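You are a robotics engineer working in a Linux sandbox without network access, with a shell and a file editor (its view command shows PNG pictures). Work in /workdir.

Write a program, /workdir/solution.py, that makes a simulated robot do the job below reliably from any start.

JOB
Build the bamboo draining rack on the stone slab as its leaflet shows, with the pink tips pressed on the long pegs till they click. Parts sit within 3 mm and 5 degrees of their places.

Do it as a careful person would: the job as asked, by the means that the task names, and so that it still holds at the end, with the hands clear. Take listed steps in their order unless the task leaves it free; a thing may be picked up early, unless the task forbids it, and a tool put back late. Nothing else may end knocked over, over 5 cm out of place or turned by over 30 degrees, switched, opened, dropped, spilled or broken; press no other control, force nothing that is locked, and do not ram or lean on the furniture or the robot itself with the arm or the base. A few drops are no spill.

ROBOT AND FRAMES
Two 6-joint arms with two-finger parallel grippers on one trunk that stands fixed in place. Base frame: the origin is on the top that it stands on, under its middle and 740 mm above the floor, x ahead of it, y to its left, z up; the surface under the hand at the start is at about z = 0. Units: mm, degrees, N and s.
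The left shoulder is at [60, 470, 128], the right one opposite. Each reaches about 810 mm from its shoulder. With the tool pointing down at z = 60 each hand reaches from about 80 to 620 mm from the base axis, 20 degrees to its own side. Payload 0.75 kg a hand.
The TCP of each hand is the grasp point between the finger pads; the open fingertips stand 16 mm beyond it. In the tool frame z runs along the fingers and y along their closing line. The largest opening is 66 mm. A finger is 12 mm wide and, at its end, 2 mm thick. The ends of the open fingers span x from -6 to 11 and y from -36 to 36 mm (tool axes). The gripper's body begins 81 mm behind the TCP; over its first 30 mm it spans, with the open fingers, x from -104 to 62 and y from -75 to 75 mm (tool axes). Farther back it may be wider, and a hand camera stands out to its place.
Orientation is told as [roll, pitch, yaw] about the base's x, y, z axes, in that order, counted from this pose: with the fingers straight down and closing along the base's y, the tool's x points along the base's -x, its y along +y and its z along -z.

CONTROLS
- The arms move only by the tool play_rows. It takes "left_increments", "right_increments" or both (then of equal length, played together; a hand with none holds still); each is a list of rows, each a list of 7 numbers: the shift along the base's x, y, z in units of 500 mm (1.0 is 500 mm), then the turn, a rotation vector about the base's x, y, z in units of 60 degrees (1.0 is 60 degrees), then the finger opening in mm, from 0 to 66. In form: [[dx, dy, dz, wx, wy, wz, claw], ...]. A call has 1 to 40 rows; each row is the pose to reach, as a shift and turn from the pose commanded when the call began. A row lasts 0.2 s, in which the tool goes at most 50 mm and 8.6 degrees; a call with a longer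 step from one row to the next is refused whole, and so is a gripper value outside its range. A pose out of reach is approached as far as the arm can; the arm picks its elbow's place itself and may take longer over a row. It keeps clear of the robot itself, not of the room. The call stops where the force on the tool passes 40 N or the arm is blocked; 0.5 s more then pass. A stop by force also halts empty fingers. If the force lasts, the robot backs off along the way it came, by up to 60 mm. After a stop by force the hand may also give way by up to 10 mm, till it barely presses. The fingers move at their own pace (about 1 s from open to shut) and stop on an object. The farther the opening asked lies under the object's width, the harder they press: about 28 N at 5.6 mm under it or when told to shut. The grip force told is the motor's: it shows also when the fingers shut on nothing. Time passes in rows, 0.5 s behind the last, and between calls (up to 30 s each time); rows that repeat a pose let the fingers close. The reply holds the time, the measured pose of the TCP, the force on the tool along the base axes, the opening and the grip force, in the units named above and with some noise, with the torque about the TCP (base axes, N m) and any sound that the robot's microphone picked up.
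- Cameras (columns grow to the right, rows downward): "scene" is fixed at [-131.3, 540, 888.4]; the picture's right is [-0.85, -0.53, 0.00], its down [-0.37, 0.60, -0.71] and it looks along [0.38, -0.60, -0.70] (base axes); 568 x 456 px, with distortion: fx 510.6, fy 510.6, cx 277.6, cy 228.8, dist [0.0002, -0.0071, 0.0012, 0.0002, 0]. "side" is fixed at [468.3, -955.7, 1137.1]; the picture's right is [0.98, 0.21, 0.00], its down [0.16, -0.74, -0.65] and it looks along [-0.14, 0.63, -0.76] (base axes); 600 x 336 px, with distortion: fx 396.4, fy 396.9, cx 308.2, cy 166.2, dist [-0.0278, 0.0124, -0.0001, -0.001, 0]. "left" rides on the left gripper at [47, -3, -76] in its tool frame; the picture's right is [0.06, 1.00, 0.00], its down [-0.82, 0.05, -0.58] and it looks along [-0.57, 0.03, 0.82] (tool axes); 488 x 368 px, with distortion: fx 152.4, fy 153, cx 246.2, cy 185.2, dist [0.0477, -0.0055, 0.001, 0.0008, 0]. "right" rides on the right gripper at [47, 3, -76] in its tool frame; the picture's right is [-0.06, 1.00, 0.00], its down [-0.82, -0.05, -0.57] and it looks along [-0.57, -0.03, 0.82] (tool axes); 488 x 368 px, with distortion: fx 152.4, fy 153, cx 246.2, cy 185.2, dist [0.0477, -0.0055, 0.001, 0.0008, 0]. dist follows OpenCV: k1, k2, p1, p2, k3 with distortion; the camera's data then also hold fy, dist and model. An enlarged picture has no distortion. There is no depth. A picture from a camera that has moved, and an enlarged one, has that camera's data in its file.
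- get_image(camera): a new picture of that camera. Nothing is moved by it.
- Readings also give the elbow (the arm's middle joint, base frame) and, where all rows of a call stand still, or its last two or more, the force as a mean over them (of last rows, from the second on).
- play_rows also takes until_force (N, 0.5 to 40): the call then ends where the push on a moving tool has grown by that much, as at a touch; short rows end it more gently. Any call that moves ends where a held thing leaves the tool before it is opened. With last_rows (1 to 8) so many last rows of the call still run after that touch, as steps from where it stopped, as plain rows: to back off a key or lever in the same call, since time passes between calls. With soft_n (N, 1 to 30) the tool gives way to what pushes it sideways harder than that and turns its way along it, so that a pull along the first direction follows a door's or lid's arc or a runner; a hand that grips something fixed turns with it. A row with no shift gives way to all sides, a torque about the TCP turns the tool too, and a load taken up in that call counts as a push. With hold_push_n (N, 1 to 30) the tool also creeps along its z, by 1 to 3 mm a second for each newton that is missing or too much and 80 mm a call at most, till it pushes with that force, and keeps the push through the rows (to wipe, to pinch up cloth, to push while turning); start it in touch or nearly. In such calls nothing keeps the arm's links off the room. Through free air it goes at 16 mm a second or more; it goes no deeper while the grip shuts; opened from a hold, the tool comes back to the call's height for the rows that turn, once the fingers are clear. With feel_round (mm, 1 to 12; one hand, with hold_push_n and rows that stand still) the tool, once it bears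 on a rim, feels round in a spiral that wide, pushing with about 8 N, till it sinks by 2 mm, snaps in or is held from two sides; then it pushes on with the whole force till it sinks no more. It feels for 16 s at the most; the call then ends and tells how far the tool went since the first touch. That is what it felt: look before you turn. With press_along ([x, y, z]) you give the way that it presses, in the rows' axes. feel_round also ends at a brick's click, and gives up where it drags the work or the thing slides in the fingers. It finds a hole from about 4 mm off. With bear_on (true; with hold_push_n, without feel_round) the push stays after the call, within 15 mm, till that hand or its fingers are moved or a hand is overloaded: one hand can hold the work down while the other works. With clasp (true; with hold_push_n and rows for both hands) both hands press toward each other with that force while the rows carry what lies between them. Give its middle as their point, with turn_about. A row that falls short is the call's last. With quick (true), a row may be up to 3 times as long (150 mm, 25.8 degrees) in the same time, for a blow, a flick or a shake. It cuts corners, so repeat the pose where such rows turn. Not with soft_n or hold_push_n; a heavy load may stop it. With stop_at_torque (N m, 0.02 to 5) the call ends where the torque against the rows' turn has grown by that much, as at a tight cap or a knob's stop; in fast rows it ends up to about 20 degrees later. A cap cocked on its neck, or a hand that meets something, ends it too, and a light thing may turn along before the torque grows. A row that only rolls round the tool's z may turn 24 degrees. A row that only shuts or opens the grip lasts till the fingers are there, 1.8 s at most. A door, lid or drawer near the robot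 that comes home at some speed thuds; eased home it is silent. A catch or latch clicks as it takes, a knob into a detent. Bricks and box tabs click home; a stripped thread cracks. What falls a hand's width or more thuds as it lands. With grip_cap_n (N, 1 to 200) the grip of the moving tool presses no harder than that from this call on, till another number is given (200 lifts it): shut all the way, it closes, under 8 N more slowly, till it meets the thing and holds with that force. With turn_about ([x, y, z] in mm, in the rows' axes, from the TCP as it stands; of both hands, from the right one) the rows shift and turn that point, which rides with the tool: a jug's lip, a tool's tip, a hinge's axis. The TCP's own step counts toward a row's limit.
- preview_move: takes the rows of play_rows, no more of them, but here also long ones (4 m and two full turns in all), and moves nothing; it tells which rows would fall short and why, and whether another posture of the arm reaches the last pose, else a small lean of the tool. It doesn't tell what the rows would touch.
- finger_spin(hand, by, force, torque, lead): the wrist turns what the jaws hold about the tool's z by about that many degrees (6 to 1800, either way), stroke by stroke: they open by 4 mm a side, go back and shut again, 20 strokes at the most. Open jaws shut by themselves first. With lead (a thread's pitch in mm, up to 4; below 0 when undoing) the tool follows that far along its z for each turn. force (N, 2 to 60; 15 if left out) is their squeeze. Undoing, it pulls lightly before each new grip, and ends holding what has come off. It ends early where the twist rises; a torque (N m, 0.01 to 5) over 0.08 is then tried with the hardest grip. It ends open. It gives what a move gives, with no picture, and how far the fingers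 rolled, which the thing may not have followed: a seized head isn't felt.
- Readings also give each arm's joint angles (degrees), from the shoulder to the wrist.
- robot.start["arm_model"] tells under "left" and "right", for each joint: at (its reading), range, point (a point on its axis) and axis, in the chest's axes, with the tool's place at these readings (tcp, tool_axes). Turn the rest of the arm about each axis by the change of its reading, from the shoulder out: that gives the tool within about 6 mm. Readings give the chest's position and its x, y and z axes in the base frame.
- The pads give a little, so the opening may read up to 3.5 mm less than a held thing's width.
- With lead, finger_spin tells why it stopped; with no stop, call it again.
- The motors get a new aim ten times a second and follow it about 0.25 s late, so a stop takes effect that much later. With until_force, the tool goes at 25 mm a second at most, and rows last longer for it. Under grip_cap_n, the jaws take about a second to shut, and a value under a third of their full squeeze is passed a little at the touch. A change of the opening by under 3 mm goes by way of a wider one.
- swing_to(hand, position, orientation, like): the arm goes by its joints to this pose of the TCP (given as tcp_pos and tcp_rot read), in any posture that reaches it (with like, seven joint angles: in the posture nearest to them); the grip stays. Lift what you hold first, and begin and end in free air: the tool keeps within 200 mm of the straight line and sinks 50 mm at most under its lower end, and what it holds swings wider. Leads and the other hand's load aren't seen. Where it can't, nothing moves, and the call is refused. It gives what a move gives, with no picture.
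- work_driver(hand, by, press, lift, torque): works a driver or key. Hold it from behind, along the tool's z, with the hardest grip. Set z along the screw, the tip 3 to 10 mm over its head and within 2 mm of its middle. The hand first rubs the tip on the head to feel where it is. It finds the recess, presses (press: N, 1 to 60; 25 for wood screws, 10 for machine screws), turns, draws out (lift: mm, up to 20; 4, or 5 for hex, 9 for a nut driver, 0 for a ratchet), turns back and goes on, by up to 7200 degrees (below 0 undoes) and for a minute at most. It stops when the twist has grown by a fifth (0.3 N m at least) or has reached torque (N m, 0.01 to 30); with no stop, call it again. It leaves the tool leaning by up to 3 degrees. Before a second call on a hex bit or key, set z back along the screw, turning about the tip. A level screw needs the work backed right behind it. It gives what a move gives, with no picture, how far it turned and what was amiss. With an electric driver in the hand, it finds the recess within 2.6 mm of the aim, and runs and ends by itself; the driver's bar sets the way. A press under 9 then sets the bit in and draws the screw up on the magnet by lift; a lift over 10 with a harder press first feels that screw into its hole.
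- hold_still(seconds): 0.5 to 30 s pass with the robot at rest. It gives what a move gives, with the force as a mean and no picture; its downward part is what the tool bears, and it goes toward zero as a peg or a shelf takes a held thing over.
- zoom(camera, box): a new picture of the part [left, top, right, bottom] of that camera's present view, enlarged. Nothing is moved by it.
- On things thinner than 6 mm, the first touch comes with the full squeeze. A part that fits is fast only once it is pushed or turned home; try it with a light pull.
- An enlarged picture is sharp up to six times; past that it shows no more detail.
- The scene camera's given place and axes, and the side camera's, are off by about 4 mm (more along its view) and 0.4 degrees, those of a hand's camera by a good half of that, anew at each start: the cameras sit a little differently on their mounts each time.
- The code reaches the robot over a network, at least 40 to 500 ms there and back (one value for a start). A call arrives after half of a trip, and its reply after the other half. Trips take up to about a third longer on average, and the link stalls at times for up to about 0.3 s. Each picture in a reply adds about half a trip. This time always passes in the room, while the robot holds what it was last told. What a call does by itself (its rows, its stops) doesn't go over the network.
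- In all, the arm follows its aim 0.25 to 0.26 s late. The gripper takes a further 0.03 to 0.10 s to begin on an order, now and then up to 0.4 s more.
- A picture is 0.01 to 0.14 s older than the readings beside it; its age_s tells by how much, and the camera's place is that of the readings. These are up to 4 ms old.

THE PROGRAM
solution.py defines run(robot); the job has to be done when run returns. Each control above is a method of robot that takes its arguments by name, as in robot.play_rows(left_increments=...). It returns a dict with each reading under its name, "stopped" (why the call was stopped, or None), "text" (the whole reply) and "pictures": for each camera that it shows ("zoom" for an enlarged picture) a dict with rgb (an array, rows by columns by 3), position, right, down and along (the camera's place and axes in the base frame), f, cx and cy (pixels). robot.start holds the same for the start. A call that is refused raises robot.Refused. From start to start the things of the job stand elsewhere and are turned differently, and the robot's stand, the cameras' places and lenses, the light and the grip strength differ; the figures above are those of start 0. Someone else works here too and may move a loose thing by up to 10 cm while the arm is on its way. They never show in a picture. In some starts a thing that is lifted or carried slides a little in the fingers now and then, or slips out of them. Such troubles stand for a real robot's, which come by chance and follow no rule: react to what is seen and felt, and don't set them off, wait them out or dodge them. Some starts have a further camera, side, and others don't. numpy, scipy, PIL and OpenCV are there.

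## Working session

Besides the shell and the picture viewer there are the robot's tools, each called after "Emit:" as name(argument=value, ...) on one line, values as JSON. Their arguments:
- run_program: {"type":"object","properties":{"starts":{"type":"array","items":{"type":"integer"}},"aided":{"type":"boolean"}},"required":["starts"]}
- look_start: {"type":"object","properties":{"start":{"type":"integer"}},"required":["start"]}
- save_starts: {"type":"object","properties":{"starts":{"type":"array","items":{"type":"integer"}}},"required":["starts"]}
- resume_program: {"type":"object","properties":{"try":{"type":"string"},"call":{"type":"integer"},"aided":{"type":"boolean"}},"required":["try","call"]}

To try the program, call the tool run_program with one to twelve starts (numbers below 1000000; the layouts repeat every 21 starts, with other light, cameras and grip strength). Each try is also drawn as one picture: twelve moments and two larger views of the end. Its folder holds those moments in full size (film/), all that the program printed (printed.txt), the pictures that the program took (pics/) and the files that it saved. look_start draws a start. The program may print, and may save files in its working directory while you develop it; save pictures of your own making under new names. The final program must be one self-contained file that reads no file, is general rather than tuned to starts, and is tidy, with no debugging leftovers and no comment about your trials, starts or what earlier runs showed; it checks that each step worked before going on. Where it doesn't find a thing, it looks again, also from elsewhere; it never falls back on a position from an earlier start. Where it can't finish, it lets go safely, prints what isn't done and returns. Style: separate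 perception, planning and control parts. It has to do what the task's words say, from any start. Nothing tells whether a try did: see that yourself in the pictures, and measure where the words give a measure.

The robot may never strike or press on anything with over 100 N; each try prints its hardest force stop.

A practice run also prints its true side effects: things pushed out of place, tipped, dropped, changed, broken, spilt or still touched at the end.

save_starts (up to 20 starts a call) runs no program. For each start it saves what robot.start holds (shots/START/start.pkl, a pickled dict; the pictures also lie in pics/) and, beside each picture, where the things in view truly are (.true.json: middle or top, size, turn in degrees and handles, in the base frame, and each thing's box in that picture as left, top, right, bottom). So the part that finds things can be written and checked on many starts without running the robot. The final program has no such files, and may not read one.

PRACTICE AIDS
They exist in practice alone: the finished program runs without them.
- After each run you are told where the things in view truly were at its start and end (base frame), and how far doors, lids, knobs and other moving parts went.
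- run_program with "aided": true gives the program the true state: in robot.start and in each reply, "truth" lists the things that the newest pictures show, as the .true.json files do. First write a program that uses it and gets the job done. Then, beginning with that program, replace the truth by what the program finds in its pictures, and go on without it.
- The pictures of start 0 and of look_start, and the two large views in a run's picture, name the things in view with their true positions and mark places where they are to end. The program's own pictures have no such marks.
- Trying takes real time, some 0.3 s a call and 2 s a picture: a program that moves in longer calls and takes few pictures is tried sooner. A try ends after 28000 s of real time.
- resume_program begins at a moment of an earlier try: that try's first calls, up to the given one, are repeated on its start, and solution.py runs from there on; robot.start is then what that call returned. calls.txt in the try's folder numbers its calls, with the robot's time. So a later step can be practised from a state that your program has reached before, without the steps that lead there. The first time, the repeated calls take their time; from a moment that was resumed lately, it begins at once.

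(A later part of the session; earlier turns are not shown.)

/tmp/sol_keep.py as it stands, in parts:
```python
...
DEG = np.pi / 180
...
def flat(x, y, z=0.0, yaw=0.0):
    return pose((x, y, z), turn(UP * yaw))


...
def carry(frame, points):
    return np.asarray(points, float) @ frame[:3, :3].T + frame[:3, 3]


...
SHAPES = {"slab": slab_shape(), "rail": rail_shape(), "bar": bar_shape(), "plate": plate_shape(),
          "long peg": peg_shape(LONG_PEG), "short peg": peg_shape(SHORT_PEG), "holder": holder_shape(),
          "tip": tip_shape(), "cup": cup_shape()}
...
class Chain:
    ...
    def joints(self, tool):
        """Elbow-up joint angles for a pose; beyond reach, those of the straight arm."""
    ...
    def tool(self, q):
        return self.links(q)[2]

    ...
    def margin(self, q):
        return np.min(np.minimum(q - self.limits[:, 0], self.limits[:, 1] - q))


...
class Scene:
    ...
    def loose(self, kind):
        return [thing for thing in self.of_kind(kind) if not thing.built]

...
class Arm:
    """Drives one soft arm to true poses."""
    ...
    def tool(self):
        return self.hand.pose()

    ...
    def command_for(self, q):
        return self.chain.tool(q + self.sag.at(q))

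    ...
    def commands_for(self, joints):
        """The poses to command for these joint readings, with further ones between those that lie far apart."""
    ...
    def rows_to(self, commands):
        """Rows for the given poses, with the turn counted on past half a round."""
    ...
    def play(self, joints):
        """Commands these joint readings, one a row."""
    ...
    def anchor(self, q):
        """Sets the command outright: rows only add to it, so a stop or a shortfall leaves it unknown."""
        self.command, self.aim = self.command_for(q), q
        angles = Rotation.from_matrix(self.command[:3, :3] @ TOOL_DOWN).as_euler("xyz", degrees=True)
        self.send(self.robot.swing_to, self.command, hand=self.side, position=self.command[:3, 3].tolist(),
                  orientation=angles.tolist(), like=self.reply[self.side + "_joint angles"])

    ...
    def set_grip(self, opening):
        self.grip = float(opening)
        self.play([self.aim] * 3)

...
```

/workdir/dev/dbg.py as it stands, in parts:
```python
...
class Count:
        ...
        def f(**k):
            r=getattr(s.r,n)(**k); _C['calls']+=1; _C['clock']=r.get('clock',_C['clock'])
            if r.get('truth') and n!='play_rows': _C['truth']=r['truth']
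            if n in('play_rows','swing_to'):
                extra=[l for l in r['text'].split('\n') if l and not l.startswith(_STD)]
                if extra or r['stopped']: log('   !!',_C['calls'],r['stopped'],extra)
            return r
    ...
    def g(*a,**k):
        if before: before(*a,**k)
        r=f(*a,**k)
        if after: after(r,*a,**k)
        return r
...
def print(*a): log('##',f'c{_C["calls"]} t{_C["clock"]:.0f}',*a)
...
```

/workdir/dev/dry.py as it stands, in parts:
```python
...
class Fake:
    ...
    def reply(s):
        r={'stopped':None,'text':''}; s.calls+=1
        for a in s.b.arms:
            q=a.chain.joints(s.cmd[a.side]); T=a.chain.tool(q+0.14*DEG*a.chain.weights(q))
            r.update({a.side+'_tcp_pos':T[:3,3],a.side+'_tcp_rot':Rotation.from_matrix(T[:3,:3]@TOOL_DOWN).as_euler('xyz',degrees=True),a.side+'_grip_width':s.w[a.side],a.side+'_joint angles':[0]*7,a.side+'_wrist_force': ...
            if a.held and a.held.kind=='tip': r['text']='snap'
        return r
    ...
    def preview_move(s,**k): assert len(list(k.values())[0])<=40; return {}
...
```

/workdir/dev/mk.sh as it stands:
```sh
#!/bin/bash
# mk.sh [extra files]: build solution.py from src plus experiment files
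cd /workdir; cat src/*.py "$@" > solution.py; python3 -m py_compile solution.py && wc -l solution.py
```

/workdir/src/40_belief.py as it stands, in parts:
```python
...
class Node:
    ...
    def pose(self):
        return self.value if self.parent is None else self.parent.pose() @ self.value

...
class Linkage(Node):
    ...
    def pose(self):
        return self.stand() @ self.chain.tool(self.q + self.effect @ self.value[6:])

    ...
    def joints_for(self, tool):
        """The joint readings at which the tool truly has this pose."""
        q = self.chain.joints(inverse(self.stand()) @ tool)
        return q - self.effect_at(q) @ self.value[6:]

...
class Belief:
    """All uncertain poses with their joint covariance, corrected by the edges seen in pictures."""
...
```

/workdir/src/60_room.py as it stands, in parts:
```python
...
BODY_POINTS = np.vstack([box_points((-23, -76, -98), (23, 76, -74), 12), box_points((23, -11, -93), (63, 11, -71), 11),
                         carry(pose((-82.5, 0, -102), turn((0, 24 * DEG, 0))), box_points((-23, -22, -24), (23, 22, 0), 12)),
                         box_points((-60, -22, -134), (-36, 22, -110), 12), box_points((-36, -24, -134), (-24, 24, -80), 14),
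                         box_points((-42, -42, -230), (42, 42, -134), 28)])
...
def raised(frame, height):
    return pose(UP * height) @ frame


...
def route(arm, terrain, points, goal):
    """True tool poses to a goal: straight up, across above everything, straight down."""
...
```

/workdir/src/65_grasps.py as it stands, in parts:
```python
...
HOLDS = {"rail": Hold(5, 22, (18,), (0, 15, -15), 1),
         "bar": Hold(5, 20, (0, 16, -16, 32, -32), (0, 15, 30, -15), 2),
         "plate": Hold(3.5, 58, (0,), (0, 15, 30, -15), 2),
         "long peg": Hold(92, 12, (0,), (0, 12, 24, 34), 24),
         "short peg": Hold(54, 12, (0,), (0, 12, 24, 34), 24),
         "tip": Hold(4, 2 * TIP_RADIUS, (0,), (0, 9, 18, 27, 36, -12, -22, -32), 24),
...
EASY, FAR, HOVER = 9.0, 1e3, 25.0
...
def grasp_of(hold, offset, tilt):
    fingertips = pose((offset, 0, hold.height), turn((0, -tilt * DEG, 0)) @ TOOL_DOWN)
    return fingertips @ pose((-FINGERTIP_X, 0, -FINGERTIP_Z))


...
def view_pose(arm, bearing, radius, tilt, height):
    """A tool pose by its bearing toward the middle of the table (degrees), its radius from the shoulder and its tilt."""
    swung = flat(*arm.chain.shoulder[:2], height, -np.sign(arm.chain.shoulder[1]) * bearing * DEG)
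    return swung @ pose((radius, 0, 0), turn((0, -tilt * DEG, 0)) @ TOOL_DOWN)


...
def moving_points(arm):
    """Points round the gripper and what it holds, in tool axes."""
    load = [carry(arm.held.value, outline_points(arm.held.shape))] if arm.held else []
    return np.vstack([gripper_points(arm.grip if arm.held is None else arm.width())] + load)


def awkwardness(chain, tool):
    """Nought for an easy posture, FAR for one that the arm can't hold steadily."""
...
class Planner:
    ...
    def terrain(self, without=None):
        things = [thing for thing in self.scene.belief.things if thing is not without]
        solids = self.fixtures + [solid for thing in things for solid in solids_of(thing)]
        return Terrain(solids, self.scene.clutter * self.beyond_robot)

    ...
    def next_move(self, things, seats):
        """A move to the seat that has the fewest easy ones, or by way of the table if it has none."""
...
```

View /tmp/m.png

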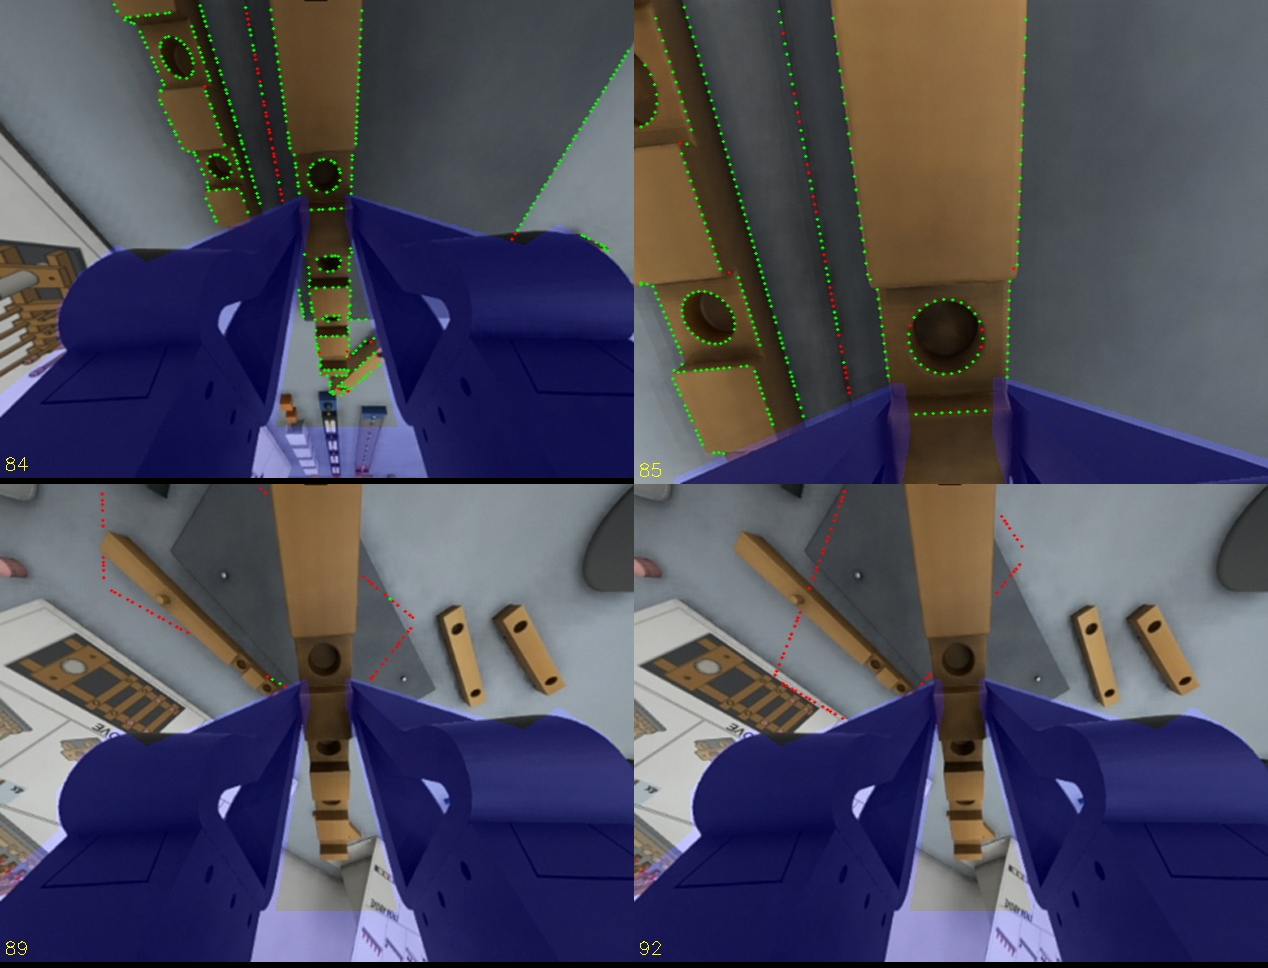

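```bash
cd /workdir; f(){ awk -v a=$2 -v b=$3 '/^== checkpoint/{c=$3} {if(c>=a&&c<b)print}' runs/023_start$1/log.txt | grep -av BARRED | cut -c1-135; }; declare -f f > dev/f.sh; f 4 590 622 | head -24; echo; f 3 700 745 | head -44;  echo; f 14 985 1002 | head -24
```

```text
== checkpoint 601 long peg
PICK c603 t1049 right long peg at [ 205. -335.    6.] cost 1.0 tilt 12 yaw -17 spin 150
    look 609 r f152 0.1s ra9 ra8 ba7 ba6 ho8 L4 L5 L8 L9 S9 S9 ti9
    look 610 r f441 0.2s ra8 ra9 ho9 L4 L7 L9 S9 S9
## c610 t1071 setback: the holder isn't where it was
  recover w31.8 F[1. 1. 1.] off[0.75 1.6  1.63]
== checkpoint 611 long peg
SEEK holder [ 256.76 -374.72    0.  ] [([192.0, -375.0, 46.0], -107.0, 0), ([231.0, -387.0, 46.0], -107.0, 0), ([270.0, -399.0, 46.0], 
    look 614 r f152 0.1s ra8 ra8 pl9 ho9 L7 L7 L7 L8 S9 S9 S9 cu3 ti9 ti6
    look 614 r f152 0.3s ho9 L2 L1 L1 L0 S3 S3 S5 S2
   merit holder [ 264. -378.] [0.61 0.  ]
    look 614 r f152 0.2s ho9 L7 L8 L7 L8 S9 S9 S9
   merit holder [ 264. -378.] [0.92 0.  ]
 FOUND [ 256.83 -374.91    0.  ]
PICK c616 t1079 right long peg at [ 204. -335.    6.] cost 0.9 tilt 12 yaw -2 spin 135
    look 619 r f152 0.2s ra8 ra9 ba6 ba7 ba7 ba5 ho9 L3 L5 L7 L9 S9 S9 ti9
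    look 620 r f415 0.2s ra7 ho9 L3 L7 L9 L9 S8 S9 S9 ti7
## c620 t1088 setback: the holder isn't where it was
  recover w32.2 F[2. 1. 1.] off[0.43 1.19 1.31]
== checkpoint 621 long peg
SEEK holder [ 257.01 -374.55   -0.  ] [([192.0, -375.0, 46.0], -107.0, 0), ([231.0, -387.0, 46.0], -107.0, 0), ([270.0, -399.0, 46.0], 
    look 624 r f152 0.1s ra6 ra9 pl9 ho9 L7 L8 L9 L9 S9 S9 S9 cu4 ti9 ti6
    look 624 r f152 0.3s ho9 L2 L1 L1 L0 S3 S4 S3 S2
   merit holder [ 258. -372.] [ 0.64 -0.  ]

== checkpoint 722 long peg
 INSERT [-90. -50.  20.] stretch 0.75 w10.2 F[1. 4. 2.] err[-3.06  2.57 39.83 -0.04  0.22  0.65]
    look 726 r f152 0.2s sl9 ra9 ra9 pl9 ba9 ba9 ba9 ba9 L4 ti8
    look 727 r f465 0.4s sl9 ra9 ra9 pl9 ba9 ba9 ba9 ba9 L2
    look 728 r f152 0.2s sl9 ra9 ra9 pl8 ba9 ba9 ba9 ba9 L5 ti9
    look 729 r f465 0.3s sl9 ra9 ra9 pl9 ba9 ba9 ba9 ba9 L2
    look 730 r f152 0.2s sl9 ra9 ra9 pl7 ba9 ba9 ba9 ba9 L5 ti9
    look 731 r f465 0.2s sl9 ra9 ra9 pl9 ba9 ba9 ba9 ba9 L3
## c731 t1060 setback: the long peg can't be made out in the hand
  recover w10.2 F[1. 4. 2.] err[-4.93  1.31 45.31 -0.41 -0.58  0.66]
== checkpoint 732 long peg
 INSERT [-90. -50.  20.] stretch 0.75 w10.2 F[-1. -1. -0.] err[-0.98 -0.63 43.76 -0.4  -0.1  -0.28]
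    look 737 r f152 0.2s sl9 ra9 ra9 pl9 ba9 ba9 ba9 ba9 L5
    look 738 r f462 0.2s sl9 ra8 ra9 pl9 ba9 ba9 ba9 ba9 L4
   glide w10.2 F[1. 1. 4.] err[ 0.27 -1.95 29.38 -0.3  -0.16 -0.08]
    look 740 r f462 0.1s sl9 ra9 ra9 pl9 ba9 ba9 ba9 ba6 L3
   glide w10.2 F[-0.  0. -0.] err[-0.32  0.17 25.8   0.09 -0.04  0.  ]
   lower 20.0 w10.2 F[-0.  2. -0.] err[-0.39 -0.8  20.42 -0.01  0.07 -0.19]
   lower 0 w10.3 F[-1. -1. 12.] err[-0.02 -2.84  7.4  -0.61 -0.03 -0.07]
   feel w10.2 F[-1. -1.  9.] err[ 2.2  -2.16  6.84 -0.71 -0.33 -0.07]
  inserted False w10.2 F[-1. -1.  9.] err[ 2.2  -2.16  6.84 -0.71 -0.33 -0.07]
## c744 t1093 setback: the long peg doesn't go in
  recover w10.2 F[-1. -1.  9.] err[ 2.2  -2.16  6.84 -0.71 -0.33 -0.07]

== checkpoint 1001 short peg
 INSERT [  0. -50.  20.] stretch 0.71 w10.7 F[ 2.  2. -0.] err[-1.87 -1.51 40.69 -0.18 -0.16  0.32]
    look 1006 r f152 0.3s sl9 ra9 ra9 pl9 ba5 ba7 ba9 ho9 L9 S9 S9 S2 cu9
    look 1007 r f462 0.2s sl9 ra9 ra9 ba9 ba8 S1
    look 1008 r f152 0.3s sl9 ra9 ra9 pl9 ba5 ba7 ba9 ho9 L9 S9 S9 S2 cu9
    look 1009 r f462 0.2s sl9 ra9 ra9 ba9 ba8 S1
    look 1010 r f152 0.3s sl9 ra9 ra9 pl9 ba5 ba7 ba9 ho9 L9 S9 S9 S2 cu9
    look 1011 r f462 0.2s sl9 ra9 ra7 ba9 ba8 S3
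## c1011 t1444 setback: the short peg can't be made out in the hand
  recover w10.7 F[ 2.  2. -0.] err[-1.26 -0.88 37.1   4.12 -7.34 -0.12]
```

```bash
cd /workdir; cat > dev/ov.py <<'E'
import sys,cv2,numpy as np
ims=[]
for a in sys.argv[1:]:
    if '_' in a: d=a
    else: ims.append(cv2.imread(f'/workdir/runs/{d}/ov/{int(a):03}.jpg'))
cols=3 if len(ims)>4 or len(ims)==3 else 2
h=max(i.shape[0] for i in ims);w=max(i.shape[1] for i in ims)
W=np.zeros((h*((len(ims)+cols-1)//cols),w*cols,3),np.uint8)
for j,i in enumerate(ims): W[j//cols*h:j//cols*h+i.shape[0],j%cols*w:j%cols*w+i.shape[1]]=i
if W.shape[1]>1600: W=cv2.resize(W,None,fx=1600/W.shape[1],fy=1600/W.shape[1],interpolation=cv2.INTER_AREA)
cv2.imwrite('/tmp/m.png',W)
E
. dev/f.sh; f 14 960 1001 | head -30; python3 dev/ov.py 023_start4 609 610 023_start3 726 727 023_start14 1006 1007
```

```text
== checkpoint 982 short peg
PICK c984 t1411 right short peg at [ 355. -454.    6.] cost 0.1 tilt 0 yaw 4 spin 150
    look 987 r f152 0.2s sl9 ra9 ra9 ho4 S9
    look 988 r f417 0.1s ho3 S9
   glide w31.7 F[ 2.  0. -0.] off[ 0.41 -0.17  1.06]
   glide w10.7 F[-0. -0. -2.] off[-3.66 -2.18 -2.2 ]
  held [ 0.64 -0.    1.11  0.    0.29  0.04] w10.7 F[-0. -0. -2.] off[-3.66 -2.18 -2.2 ]
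 INSERT [  0. -50.  20.] stretch 0.73 w10.7 F[0. 1. 1.] err[ 2.68  0.76 48.1   0.12 -1.04 -0.35]
    look 995 r f152 0.2s sl9 ra9 ra7 pl9 ba8 ba9 L9 S2 S8 S6 ti9 ti9
    look 996 r f465 0.2s sl9 ra9 ra9 pl9 ba8 ba8 S2
    look 997 r f152 0.2s sl9 ra9 ra7 pl9 ba9 ba9 L9 S2 S8 S5 ti8 ti9
    look 998 r f465 0.2s sl9 ra9 ra9 pl9 ba8 ba9 S2
    look 999 r f152 0.1s sl9 ra9 ra7 pl9 ba9 ba9 L9 S3 S8 S4 ti8 ti9
    look 1000 r f465 0.3s sl9 ra9 ra9 pl9 ba8 ba9 S2
## c1000 t1434 setback: the short peg can't be made out in the hand
  recover w10.7 F[0. 1. 1.] err[ 2.79 -1.26 51.07 -0.83 -1.98 -0.15]
```

View /tmp/m.png

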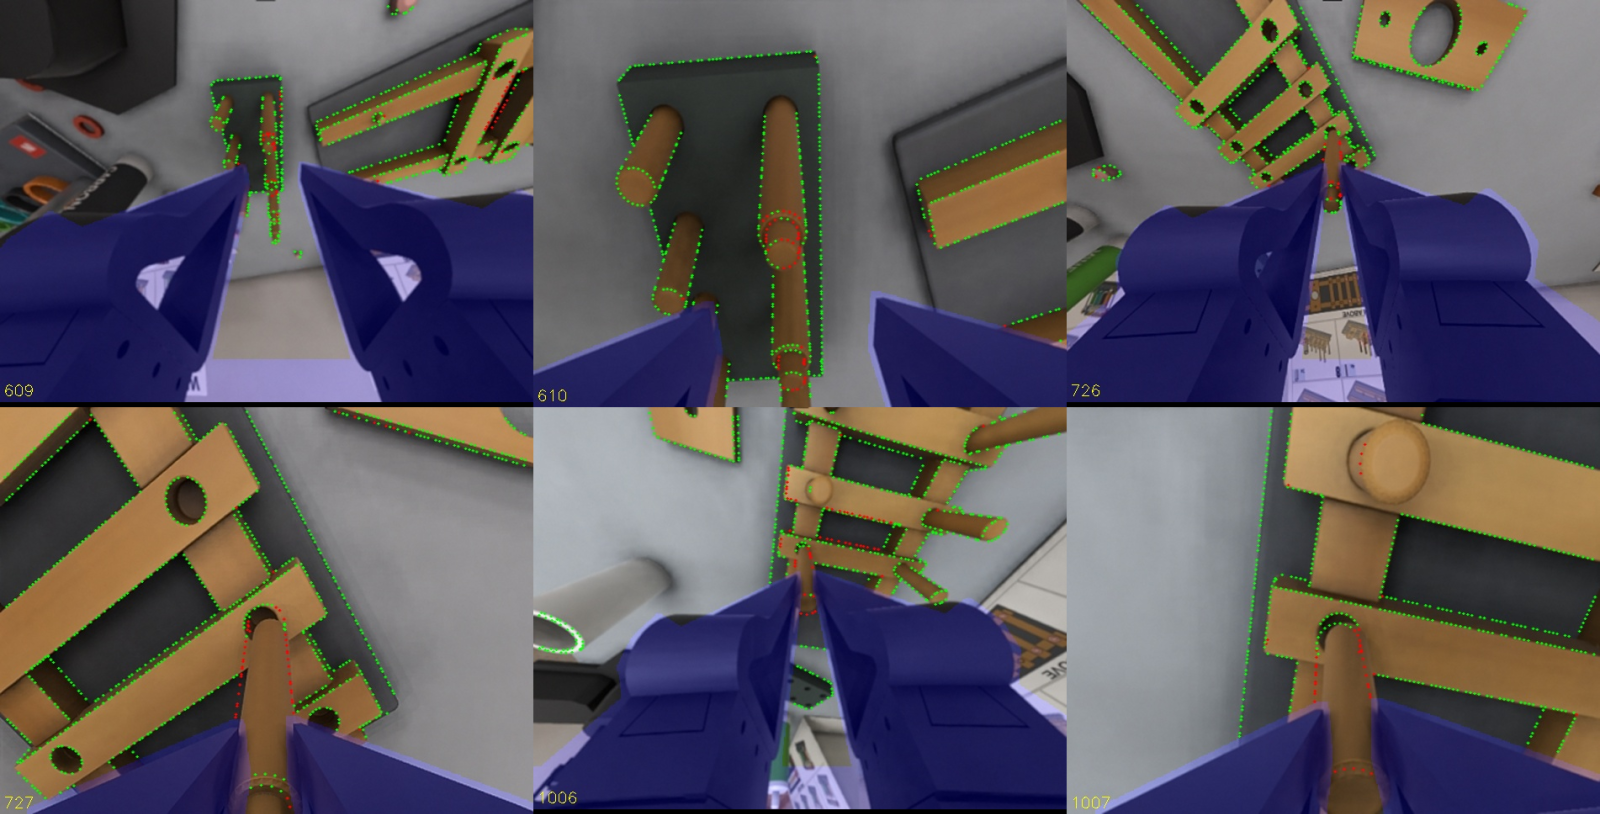

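```bash
cd /workdir; . dev/f.sh; f 3 200 262 | grep -av "glide\|lower" | cut -c1-110| tail -22; echo; f 9 535 575 | cut -c1-130 | head -30; grep -a "thud\|heard" runs/023_start*/log.txt | grep -av snap | cut -c1-150 | head
```

```text
## c241 t444 setback: the bar can't be made out in the hand
  recover w19.1 F[1. 1. 1.] err[ 1.52 -0.09 36.29 -0.16 -0.6  -0.65]
== checkpoint 242 bar
 INSERT [ 0.  0. 24.] stretch 0.39 w19.1 F[-0.  0.  1.] err[-2.41  0.19 34.94  0.37  0.37  0.16]
    look 247 r f152 0.3s sl9 ra9 ra8 pl9 ba9 ba5 ba6 ba9
    look 248 r f462 0.1s ra9 ra9 ba5 ba9 ba9
    look 250 r f463 0.1s ra9 ra9 ba9 ba9
   feel w19.1 F[ 1.  1. -1.] err[-0.25 -0.2  -0.26 -0.13 -0.01 -0.38]
  inserted True w19.1 F[ 1.  1. -1.] err[-0.25 -0.2  -0.26 -0.13 -0.01 -0.38]
  released
    look 260 r f444 0.3s ra9 ra9 ba9 ba9 ba9
  RESULT bar [ 0.04 -0.18 -0.08 -0.1   0.05 -0.03] true-belief [0.41 1.16] z[24.0, 44.0]
== checkpoint 260 plate
PICK c262 t488 left plate at [461. 127.  -0.] cost 0.2 tilt 0 yaw -85 spin 180
    look 267 l f152 0.1s pl9 ho9 ti8
    look 268 l f457 0.1s pl9
  held [-0.82  0.    0.67 -0.   -0.23 -0.  ] w57.0 F[ 0. -0.  0.] off[-0.2   0.81  0.67]
 SETDOWN [150.   0.   0.] -120.00000000000001
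    look 277 l f152 0.3s ra8 ra8 pl8 ba8
    look 278 l f403 0.1s pl7
  released
    look 284 l f152 0.2s ra7 ra8 pl9 ba9 ba9

== checkpoint 551 plate
PICK c553 t684 left plate at [457. 151.  -0.] cost 3.6 tilt 0 yaw -89 spin 180
    look 556 l f152 0.1s pl9 ba8
    look 557 l f452 0.1s pl9
   glide w65.8 F[-2.  2.  1.] off[-0.52  0.33  1.28]
   glide w65.8 F[ 1. -2. -0.] off[ 0.07  0.67 -0.64]
  held [-0.77 -0.   -0.52 -0.   -0.06  0.  ] w56.8 F[-1.  0. -0.] off[-0.03  0.77 -0.54]
   !! 561 stopped in row 10 (left hand): the held thing left the tool; the commanded pose is now the measured one ['stopped in row
## c561 t704 setback: the left arm was stopped: stopped in row 10 (left hand): the held thing left the tool; the commanded pose is
  recover w0.1 F[-3.  5.  0.] off[294.62 -22.06  38.54]
== checkpoint 562 plate
SEEK plate [384.38 117.99   0.  ] [([459.0, 151.0, 7.0], -1.0, 0)]
    look 565 l f152 0.2s ra9 ra9 pl0 ba9 ba9 ba9 ba9
    look 565 l f152 0.1s pl9
   merit plate [456. 150.] [0.97 0.83]
 FOUND [457.32 152.62   0.  ]
PICK c567 t710 left plate at [457. 153.   0.] cost 4.1 tilt 15 yaw -91 spin 180
    look 570 l f152 0.1s pl9 ba7 L6 L7 L6 S8 S2
    look 571 l f449 0.1s pl9
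   glide w65.5 F[ 2. -2.  1.] off[ 0.19 -0.81 -0.13]
   glide w65.5 F[-0. -1.  0.] off[ 0.4  -0.1   0.82]
  held [ 0.25  0.    0.88  0.    0.07 -0.  ] w57.1 F[ 1. -1.  2.] off[ 0.46 -0.    0.89]
 SETDOWN [ 90. 140.   0.] -90.00000000000001
    look 577 l f152 0.4s ra9 ra8 pl9 ba7 ba6 ba7 ho4 L6 L4 L4 L9
    look 578 l f385 0.1s pl7
   lower -1 w57.1 F[0. 1. 8.] off[ 0.23 -2.5   2.93]
  released
    look 584 l f152 0.3s ra9 ra9 pl9 ba9 ba7 ba9 ho4 L5 L6 L6 L9 ti7
```

```bash
cd /workdir; . dev/f.sh; f 3 200 242 | grep -av "glide\|lower" | cut -c1-110| tail -13; f 9 276 308 | cut -c1-110 | tail -12;  grep -a -A1 -h "SEEK\|FOUND" runs/023_start{0,1,3,4}/log.txt | grep -a "SEEK\|FOUND" | grep -av "holder\|\[ 25" | cut -c1-200 | head -10; python3 dev/ov.py 023_start3 236 237 241 023_start9 302 303 307
```

```text
PICK c225 t418 right bar at [275. 166.  -0.] cost 5.3 tilt 30 yaw 87 spin -180
    look 228 r f152 0.2s pl9 ba9
    look 229 r f462 0.1s ba9
  held [-0.64  0.   -1.13  0.   -0.15 -0.  ] w19.1 F[-0. -0. -0.] off[-1.88  0.12 -1.28]
 INSERT [ 0.  0. 24.] stretch 0.69 w19.1 F[1. 1. 1.] err[ 2.84 -1.01 35.53  0.04 -0.86 -0.06]
    look 236 r f152 0.2s sl9 ra9 ra9 ba7 ba6 ba9 ba8
    look 237 r f462 0.1s ra9 ra9 ba3 ba7
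    look 238 r f152 0.1s sl9 ra9 ra9 ba7 ba6 ba9 ba9
    look 239 r f462 0.1s ra9 ra9 ba3 ba7
    look 240 r f152 0.2s sl9 ra9 ra9 ba7 ba6 ba9 ba9
    look 241 r f462 0.1s ra9 ra9 ba3 ba7
## c241 t444 setback: the bar can't be made out in the hand
  recover w19.1 F[1. 1. 1.] err[ 1.52 -0.09 36.29 -0.16 -0.6  -0.65]
    look 297 l f439 0.1s ba9 ba7
   glide w39.9 F[-0.  0.  0.] off[-0.8  -0.84  1.19]
  held [ 1.61  0.    1.02 -0.    0.3  -0.  ] w19.0 F[-0. -0.  1.] off[-1.32 -1.32  1.45]
 SETDOWN [310. -20.   0.] -60.00000000000002
    look 302 l f152 0.1s ra9 ba9 ba6 ba9 ti7
    look 303 l f463 0.1s ba3
    look 304 l f152 0.3s ra9 ba9 ba6 ba9 ti7
    look 305 l f463 0.1s ba3
    look 306 l f152 0.3s ra9 ba9 ba6 ba9 ti7
    look 307 l f462 0.1s ba2
## c307 t468 setback: the bar can't be made out in the hand
  recover w19.0 F[-0.  2.  1.] off[1.42 1.52 2.27]
SEEK bar [ 148.67 -175.79    0.  ] [([191.0, 161.0, 10.0], -7.0, 0), ([286.0, 211.0, 10.0], -172.0, 0), ([55.0, -143.0, 10.0], 159.0, 0), ([346.0, 143.0, 10.0], 8.0, 0)]
 FOUND [  56.43 -142.88   -0.  ]
SEEK rail [ 470.97 -133.72   -0.  ] [([429.0, -116.0, 19.0], -94.0, 0), ([467.0, -179.0, 19.0], -90.0, 0)]
 FOUND [ 461.13 -178.53   -0.  ]
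SEEK bar [330.99  42.75  -0.  ] [([231.0, 112.0, 10.0], -177.0, 0), ([274.0, 168.0, 10.0], -3.0, 0), ([335.0, -15.0, 10.0], -1.0, 0), ([271.0, -153.0, 34.0], -165.0, 0)]
 FOUND [335.2  -17.49  -0.  ]
SEEK plate [465.08 149.54  -0.  ] [([414.0, 121.0, 7.0], 1.0, 0)]
 FOUND [414.63 119.17  -0.  ]
```

View /tmp/m.png

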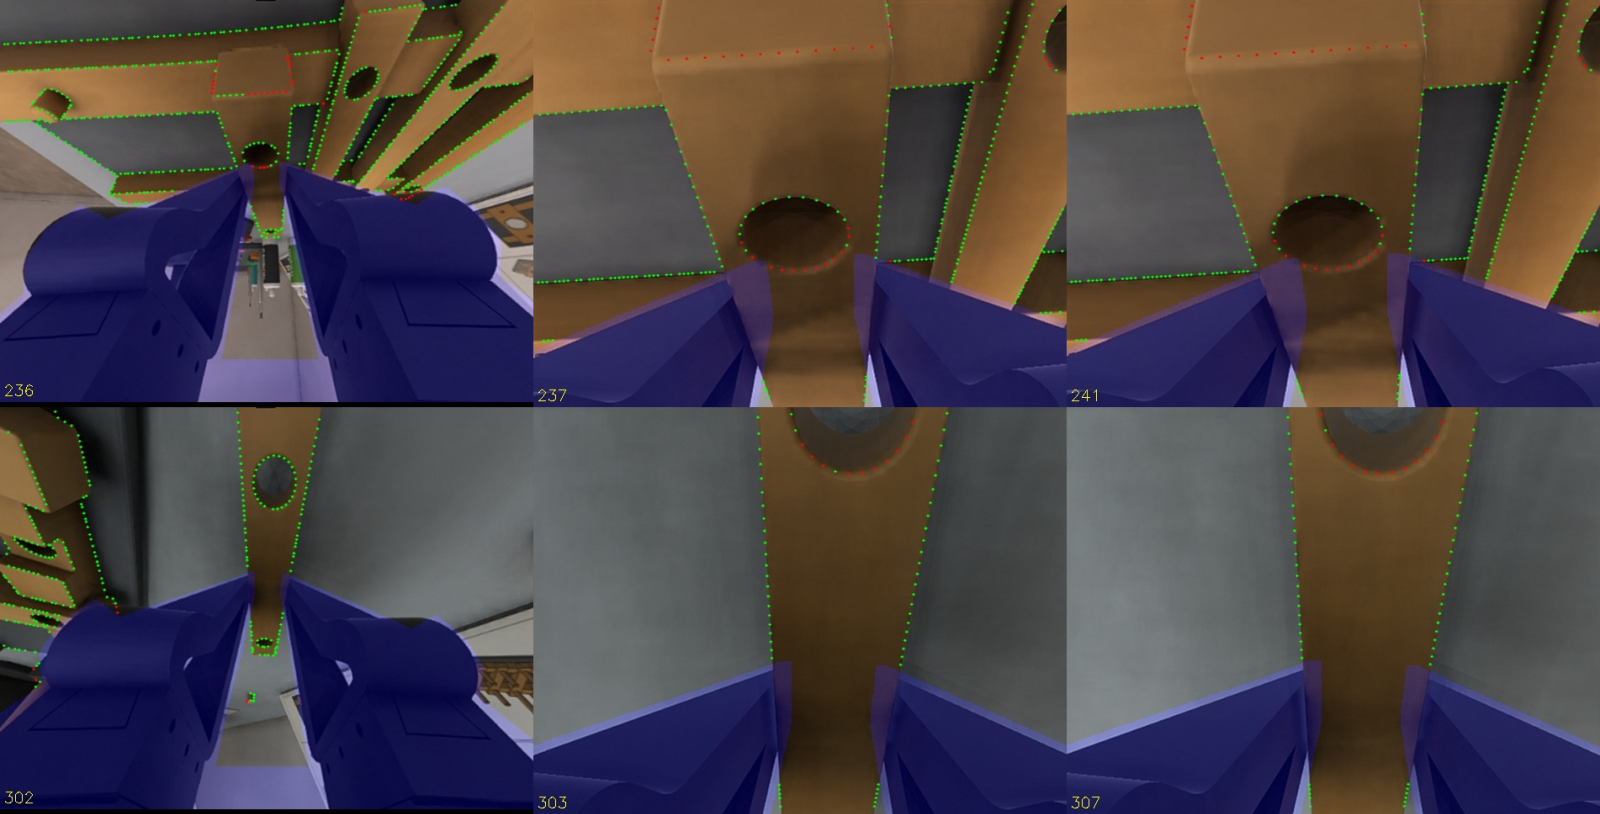

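```bash
cd /workdir; for a in "1 702" "11 832" "11 945" "14 717" "15 603" "9 965"; do set -- $a; echo "--- $1"; grep -a -v "look\|BARRED" runs/023_start$1/log.txt | grep -a -B7 "^## c$2 " | grep -av "checkpoint\|RESULT\|released\|inserted\|lower\|##" | cut -c1-125; done; . dev/f.sh; f 3 975 1000 | cut -c1-140 | head -12
```

```text
--- 1
   glide w32.5 F[ 3.  0. -0.] off[ 0.82 -0.49  0.39]
   glide w10.4 F[-2. -1. -2.] off[-1.47 -1.31 -1.78]
  held [ 0.46  0.01  0.28 -0.    0.1  -0.09] w10.4 F[-2. -1. -2.] off[-1.47 -1.31 -1.78]
 INSERT [-135.  -50.   20.] stretch 0.92 w10.4 F[1. 0. 2.] err[ 1.65 -0.85 47.14 -0.08 -0.69 -0.39]
   glide w10.4 F[-0.  1.  1.] err[-0.37 -0.95 27.18 -0.14  0.07 -0.09]
   glide w10.4 F[-1. -3. -1.] err[-1.17 -0.71 25.03  0.07  0.23  0.01]
   glide w10.4 F[-1. -3. -1.] err[-2.94  0.75 24.56  0.07  0.53  0.01]
--- 11
PICK c825 t1254 right tip at [  78. -355.   -0.] cost 7.3 tilt 32 yaw 75 spin 105
   glide w37.1 F[-0.  1.  0.] off[ 0.77  1.73 29.72]
   glide w37.1 F[-0.  2. -1.] off[ 1.43 -0.59 45.68]
   glide w37.1 F[0. 1. 1.] off[ 4.79  0.78 65.4 ]
--- 11
PICK c937 t1466 right short peg at [ 178. -401.    6.] cost 1.1 tilt 12 yaw -130 spin -75
   glide w32.1 F[0. 2. 0.] off[3.11 1.1  1.18]
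   glide w32.1 F[-1.  1.  2.] off[3.11 1.02 1.04]
   glide w32.1 F[0. 1. 2.] off[3.11 0.92 0.94]
--- 14
  recover w10.5 F[1. 1. 1.] err[ 1.68  2.54 42.29  0.09 -0.78 -0.04]
 INSERT [-135.   50.   20.] stretch 0.95 w10.5 F[-2. -4. -2.] err[ 0.15 -1.38 44.87  0.45  0.18 -0.12]
   glide w10.5 F[ 2.  2. -0.] err[ 0.67 -1.7  22.47 -0.57  0.46 -0.  ]
   glide w10.5 F[2. 7. 1.] err[-0.69  0.6  22.54 -0.13  0.19 -0.04]
   glide w10.5 F[-2. -4. -2.] err[-3.22 -2.01 21.89 -0.45  0.62  0.03]
--- 15
   glide w31.9 F[1. 0. 0.] off[0.58 0.2  0.27]
   glide w10.8 F[-2. -1. -2.] off[-1.82 -0.88 -2.62]
  held [ 0.47  0.    0.18 -0.03  0.02 -0.15] w10.8 F[-2. -1. -2.] off[-1.82 -0.88 -2.62]
 INSERT [-135.   50.   20.] stretch 0.93 w10.8 F[4. 6. 2.] err[-0.45  0.97 34.22 -0.02  0.72 -0.18]
   glide w10.8 F[ 0.  1. -1.] err[-1.26 -0.5  22.78 -0.14  0.49  0.03]
   glide w10.8 F[1. 3. 0.] err[-1.94  0.28 23.31  0.08  0.46 -0.01]
   glide w10.8 F[-1. -2. -2.] err[-2.3  -1.15 22.95 -0.23  0.49  0.03]
--- 9
PICK c958 t1537 right short peg at [ 158. -379.    6.] cost 1.6 tilt 24 yaw -172 spin -15
   glide w32.4 F[0. 0. 1.] off[ 1.4   1.24 19.51]
   glide w32.4 F[0. 1. 0.] off[ 0.81  0.63 22.42]
   glide w32.4 F[0. 1. 1.] off[ 1.49 -1.   23.58]
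== checkpoint 983 tip
PICK c985 t1525 right tip at [ 179. -442.    0.] cost 4.7 tilt 32 yaw 45 spin 75
## c987 t1531 setback: the right arm fell short of its aim
  recover w36.9 F[ 2.  0. -1.] off[ 0.2  0.1 -0.4]
== checkpoint 988 tip
PICK c990 t1532 right tip at [ 179. -442.    0.] cost 4.7 tilt 32 yaw 45 spin 75
## c992 t1537 setback: the right arm fell short of its aim
  recover w36.9 F[-2. -1. -0.] off[-0.1 -0.1 -0.4]
== checkpoint 993 tip
PICK c995 t1538 right tip at [ 179. -442.    0.] cost 4.7 tilt 32 yaw 45 spin 75
## c997 t1543 setback: the right arm fell short of its aim
  recover w36.9 F[ 1.  0. -0.] off[ 0.1  0.1 -0.4]
```

```bash
cd /workdir; cat > dev/ck.py <<'E'
exec(open('/workdir/dev/lib.py').read())
class _U(pickle.Unpickler):
    def persistent_load(s,p): return {'none':lambda:None,'robot':lambda:None,'shape':lambda:SHAPES[p[1]],'cls':lambda:globals()[p[1]]}[p[0]]()
def load(run,n): return _U(open(f'/workdir/runs/{run}/ck/{n}.pkl','rb')).load()
def cks(run): return sorted(int(f[:-4]) for f in os.listdir(f'/workdir/runs/{run}/ck'))
E
cat > /tmp/t.py <<'E'
exec(open('/workdir/dev/ck.py').read())
out=[]
for run,c,kind in (('023_start3',985,'tip'),('023_start11',825,'tip'),('023_start9',958,'short peg'),('023_start11',937,'short peg')):
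    n=max(x for x in cks(run) if x<c); b=load(run,n)
    m=b.planner.next_move(b.scene.loose(kind),[s for s in b.seats[kind] if s.part is None]); arm=m.arm; g=m.thing.pose()@m.grasp
    q=arm.joints_for(g); P=carry(g,BODY_POINTS); r=np.linalg.norm(P[:,:2]-arm.chain.shoulder[:2],axis=1)
    print(run,m.thing.pose()[:3,3],q/DEG,'rmin',r.min().round(),BODY_POINTS[r.argmin()],P[r.argmin(),2].round(),'wrist r',np.linalg.norm((g[:3,3]-arm.chain.hand*g[:3,2]-arm.chain.shoulder)[:2]).round())
    ts=route(arm,b.planner.terrain(),moving_points(arm),raised(g,40)); top=max(ts,key=lambda t:t[2,3]); print('  top',top[2,3].round(),'q at top of descent',[ (arm.joints_for(t)/DEG).round() for t in ts if np.linalg.norm(t[:2,3]-g[:2,3])<1][0])
    out.append(arm.command_for(q))
print(arm.chain.limits/DEG,arm.chain.hand,arm.chain.upper,arm.chain.fore)
pickle.dump(out,open('/tmp/poses.pkl','wb'))
E
python3 /tmp/t.py; sed -n 985,988p runs/023_start3/calls.txt | cut -c1-200
```

```text
023_start3 [ 178.71 -442.17    0.  ] [ 29.42 -79.34 133.76  -9.16  66.24 -10.  ] rmin 113.0 [ 63.  11. -71.] 108.0 wrist r 230.0
  top 191.0 q at top of descent [  29. -102.  115.   -9.  107.  -16.]
023_start11 [  78.34 -355.44   -0.  ] [ 77.24 -79.24 133.79   2.68  68.97   6.34] rmin 111.0 [ 63. -11. -71.] 108.0 wrist r 233.0
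  top 191.0 q at top of descent [  78. -101.  115.    3.  110.    8.]
023_start9 [ 157.95 -378.94    5.92] [  29.84  -97.56  132.7     7.59   76.57 -161.16] rmin 77.0 [-113.27   22.   -114.57] 226.0 wrist r 207.0
  top 137.0 q at top of descent [  30. -104.  125.    7.   90. -159.]
023_start11 [ 177.93 -401.4     5.97] [  34.26 -106.35  136.55   -2.15   72.81  170.65] rmin 47.0 [-113.27  -22.   -114.57] 211.0 wrist r 175.0
  top 155.0 q at top of descent [  34. -112.  128.   -2.   86.  170.]
[[-175.    175.  ]
 [-182.78   -8.78]
 [  -9.23  166.77]
 [-175.01  174.99]
 [-105.04  125.96]
 [-174.95  175.05]] 199.8255489170491 305.903301714774 300.01481630079536
985 1526.2 s preview_move
986 1530.4 s play_rows
987 1531.2 s swing_to
988 1532.0 s swing_to
```

```bash
cd /workdir; cat > dev/x9.py <<'E'

import pickle
def run(robot):
    L=open('log.txt','w'); arm=Arm(robot,Belief(),'right'); arm.grip=37
    def extra(r): return [l for l in r['text'].split('\n') if not l.startswith(('clock','left','right_','chest'))]
    for g in pickle.load(open('/workdir/dev/poses.pkl','rb')):
        arm.anchor(arm.joints_for(view_pose(arm,40,300,0,200)))
        g=raised(g,15)
        cs=arm.commands_for([arm.joints_for(raised(g,150)),arm.joints_for(raised(g,100)),arm.joints_for(raised(g,50)),arm.joints_for(g)])
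        rows=arm.rows_to(cs[::-(len(cs)//20+1)][::-1])
        r=robot.preview_move(right_increments=rows); print('PREV',len(rows),{k:v for k,v in r.items() if k not in('text','pictures','truth')},file=L)
        try:
            for h in (150,100,70,40,20,0):
                arm.play([arm.joints_for(raised(g,h))]); print(h,(arm.tool()-raised(g,h))[:3,3].round(),(arm.linkage.q/DEG).round(),np.round(arm.reply['right_joint angles']),extra(arm.reply),file=L)
            arm.anchor(arm.linkage.q); arm.play([arm.joints_for(raised(arm.tool(),100))])
        except Trouble as e: print(e,file=L)
E
cp /tmp/poses.pkl dev/; dev/mk.sh dev/x9.py
```

```text
2146 solution.py
```

Emit:
run_program(starts=[3], aided=true)

```text
start 3: the program ran to its end; ended at 49 s after 41 calls; force stops 0; side effects: none; picture: runs/024_start3/film.png
truly, at the start (base frame, mm): drip slab middle [141.0, -187.0, 11.0], turned -165.0 degrees; notched rail middle [387.0, -15.0, 19.0], turned -92.0 degrees; notched rail middle [482.0, -127.0, 19.0], turned -91.0 degrees; cross bar middle [231.0, 112.0, 10.0], turned -177.0 degrees; cross bar middle [274.0, 168.0, 10.0], turned -3.0 degrees; cross bar middle [331.0, 45.0, 10.0], turned -1.0 degrees; cross bar middle [141.0, 38.0, 10.0], turned 165.0 degrees; long peg middle [319.0, -347.0, 69.0], turned -92.0 degrees; long peg middle [360.0, -349.0, 69.0], turned -92.0 degrees; long peg middle [401.0, -350.0, 69.0], turned -92.0 degrees; long peg middle [442.0, -351.0, 69.0], turned -92.0 degrees; short peg middle [317.0, -391.0, 46.0], turned -92.0 degrees; short peg middle [358.0, -393.0, 46.0], turned -92.0 degrees; short peg middle [399.0, -394.0, 46.0], turned -92.0 degrees; short peg middle [440.0, -395.0, 46.0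], turned -92.0 degrees; cup plate middle [460.0, 129.0, 7.0], turned 5.0 degrees
truly, at the end (base frame, mm): drip slab middle [141.0, -187.0, 11.0], turned -165.0 degrees; notched rail middle [387.0, -15.0, 19.0], turned -92.0 degrees; notched rail middle [482.0, -127.0, 19.0], turned -91.0 degrees; cross bar middle [231.0, 112.0, 10.0], turned -177.0 degrees; cross bar middle [274.0, 168.0, 10.0], turned -3.0 degrees; cross bar middle [331.0, 45.0, 10.0], turned -1.0 degrees; cross bar middle [141.0, 38.0, 10.0], turned 165.0 degrees; long peg middle [319.0, -347.0, 69.0], turned -92.0 degrees; long peg middle [360.0, -349.0, 69.0], turned -92.0 degrees; long peg middle [401.0, -350.0, 69.0], turned -92.0 degrees; long peg middle [442.0, -351.0, 69.0], turned -92.0 degrees; short peg middle [317.0, -391.0, 46.0], turned -92.0 degrees; short peg middle [358.0, -393.0, 46.0], turned -92.0 degrees; short peg middle [399.0, -394.0, 46.0], turned -92.0 degrees; short peg middle [440.0, -395.0, 46.0], turned -92.0 degrees; cup plate middle [460.0, 129.0, 7.0], turned 5.0 degrees
```

```bash
cd /workdir; cat runs/$(ls runs | tail -1)/log.txt | cut -c1-420
```

```text
PREV 11 {'stopped': None, 'right hand would fall short': "row 9, 10, 11 (row 9: the arm would meet the robot's body; short by 16.0 mm and 0.0 degrees; no clear posture reaches the last pose from here; it does with the tool turned by [18.0, 18.0, -15.0] degrees about the base axes)"}
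150 [ 5.  2. -2.] [  29. -100.  115.   -9.  104.  -16.] [ 29. -22.   0. 127.  -9. 104. -16.] ["right joints allow a turn about the tool's z of: [190.0, -150.0]"]
100 [4. 1. 2.] [ 29. -97. 122.  -8.  94. -15.] [ 29. -18.   0. 133.  -8.  94. -15.] ["right joints allow a turn about the tool's z of: [190.0, -160.0]"]
70 [3. 1. 2.] [ 29. -94. 126.  -8.  87. -14.] [ 29. -15.   0. 137.  -8.  88. -14.] ["right joints allow a turn about the tool's z of: [180.0, -160.0]"]
40 [3. 1. 4.] [ 29. -90. 129.  -8.  81. -13.] [ 29. -12.   0. 140.  -8.  81. -13.] ["right joints allow a turn about the tool's z of: [80.0, 0.0]"]
20 [ 3.  1. 23.] [ 29. -90. 129.  -8.  81. -13.] [ 29. -11.   0. 140.  -8.  81. -13.] ["right hand out of reach, approached as far as the arm can: row 1 (row 1: the arm would meet the robot's body; short by 21.0 mm and 0.0 degrees)", "right joints allow a turn about the tool's z of: [80.0, 0.0]"]
0 [ 3.  1. 38.] [ 29. -90. 129.  -8.  80. -13.] [ 29. -11.   0. 140.  -8.  80. -13.] ["right hand out of reach, approached as far as the arm can: row 1 (row 1: the arm would meet the robot's body; short by 15.0 mm and 0.0 degrees)", "right joints allow a turn about the tool's z of: [80.0, 0.0]"]
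PREV 13 {'stopped': None, 'every row is in reach': ''}
150 [1. 5. 1.] [  77. -100.  115.    3.  108.    8.] [ 77. -22.   0. 126.   3. 108.   8.] ["right joints allow a turn about the tool's z of: [160.0, -180.0]"]
100 [1. 5. 3.] [ 77. -97. 122.   3.  98.   8.] [ 78. -18.   0. 133.   3.  98.   8.] ["right joints allow a turn about the tool's z of: [160.0, -180.0]"]
70 [1. 5. 2.] [ 77. -94. 126.   2.  91.   8.] [ 77. -15.   0. 137.   2.  91.   8.] ["right joints allow a turn about the tool's z of: [160.0, -180.0]"]
40 [1. 3. 3.] [ 77. -90. 129.   2.  84.   7.] [ 77. -11.   0. 140.   2.  84.   7.] ["right joints allow a turn about the tool's z of: [20.0, -20.0]"]
20 [1. 3. 3.] [ 77. -87. 131.   2.  79.   7.] [ 77.  -8.   0. 142.   2.  79.   7.] ["right joints allow a turn about the tool's z of: [20.0, -10.0]"]
0 [1. 4. 2.] [ 77. -83. 132.   3.  74.   7.] [ 77.  -4.   0. 143.   3.  74.   7.] ["right joints allow a turn about the tool's z of: [30.0, -20.0]"]
PREV 14 {'stopped': None, 'every row is in reach': ''}
150 [3. 2. 1.] [  30. -107.  106.    8.  112. -156.] [  30.  -29.    0.  117.    8.  112. -156.] ["right joints allow a turn about the tool's z of: [330.0, -10.0]"]
100 [0. 2. 3.] [  30. -108.  115.    8.  103. -157.] [  30.  -29.    0.  126.    8.  103. -157.] ["right joints allow a turn about the tool's z of: [330.0, -10.0]"]
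70 [1. 2. 4.] [  30. -106.  120.    8.   97. -158.] [  30.  -28.    0.  131.    8.   97. -158.] ["right joints allow a turn about the tool's z of: [330.0, -10.0]"]
40 [-0.  1.  5.] [  30. -105.  125.    8.   91. -159.] [  30.  -26.    0.  136.    8.   91. -159.] ["right joints allow a turn about the tool's z of: [330.0, -10.0]"]
20 [-0.  1.  4.] [  30. -103.  128.    8.   86. -159.] [  30.  -24.    0.  139.    8.   86. -159.] ["right joints allow a turn about the tool's z of: [330.0, -10.0]"]
0 [1. 1. 3.] [  30. -101.  130.    8.   81. -160.] [  30.  -22.    0.  141.    8.   81. -160.] ["right joints allow a turn about the tool's z of: [10.0, -10.0]"]
PREV 16 {'stopped': None, 'every row is in reach': ''}
150 [1. 2. 1.] [  35. -114.  108.   -2.  108.  169.] [ 34. -35.   0. 119.  -2. 108. 168.] ["right joints allow a turn about the tool's z of: [0.0, -340.0]"]
100 [ 2. -0.  1.] [  34. -114.  118.   -2.   99.  169.] [ 34. -35.   0. 129.  -2.  99. 169.] ["right joints allow a turn about the tool's z of: [0.0, -340.0]"]
70 [3. 1. 2.] [  34. -113.  123.   -2.   93.  169.] [ 34. -35.   0. 134.  -2.  92. 169.] ["right joints allow a turn about the tool's z of: [0.0, -340.0]"]
40 [3. 2. 2.] [  34. -112.  127.   -2.   86.  170.] [ 34. -33.   0. 139.  -2.  86. 170.] ["right joints allow a turn about the tool's z of: [0.0, -340.0]"]
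20 [3. 2. 1.] [  34. -110.  131.   -2.   81.  170.] [ 34. -31.   0. 142.  -2.  81. 170.] ["right joints allow a turn about the tool's z of: [0.0, -340.0]"]
0 [4. 2. 2.] [  34. -108.  133.   -2.   76.  170.] [ 34. -29.   0. 145.  -2.  76. 170.] ["right joints allow a turn about the tool's z of: [0.0, -20.0]"]
```

```bash
cd /workdir; cat > dev/x9.py <<'E'

import pickle
def run(robot):
    arm=Arm(robot,Belief(),'right'); arm.grip=37; rng=np.random.default_rng(1); out=[]
    arm.anchor(arm.joints_for(view_pose(arm,40,300,0,200))); arm.set_grip(37)
    while len(out)<420:
        b=rng.uniform(-25,110)*DEG; r=rng.uniform(108,175); tilt=rng.choice([0,9,18,27,36,-12,-22,-32,-40]); yaw=rng.uniform(-np.pi,np.pi)
        g=flat(60+r*np.cos(b),-470+r*np.sin(b),0,yaw)@grasp_of(HOLDS['tip'],0,tilt)
        if awkwardness(arm.chain,g)>=FAR or arm.chain.margin(arm.chain.joints(raised(g,130)))<0: continue
        ts=[raised(g,h) for h in range(130,-1,-5)]
        first=arm.commands_for([arm.chain.joints(ts[0])]); first=first[::-(len(first)//6+1)][::-1]
        try: rep=robot.preview_move(right_increments=arm.rows_to(first+ts))
        except robot.Refused as e: continue
        out.append((g,len(first),rep.get('right hand would fall short')))
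    pickle.dump(out,open('p.pkl','wb'))
E
dev/mk.sh dev/x9.py
```

```text
2145 solution.py
```

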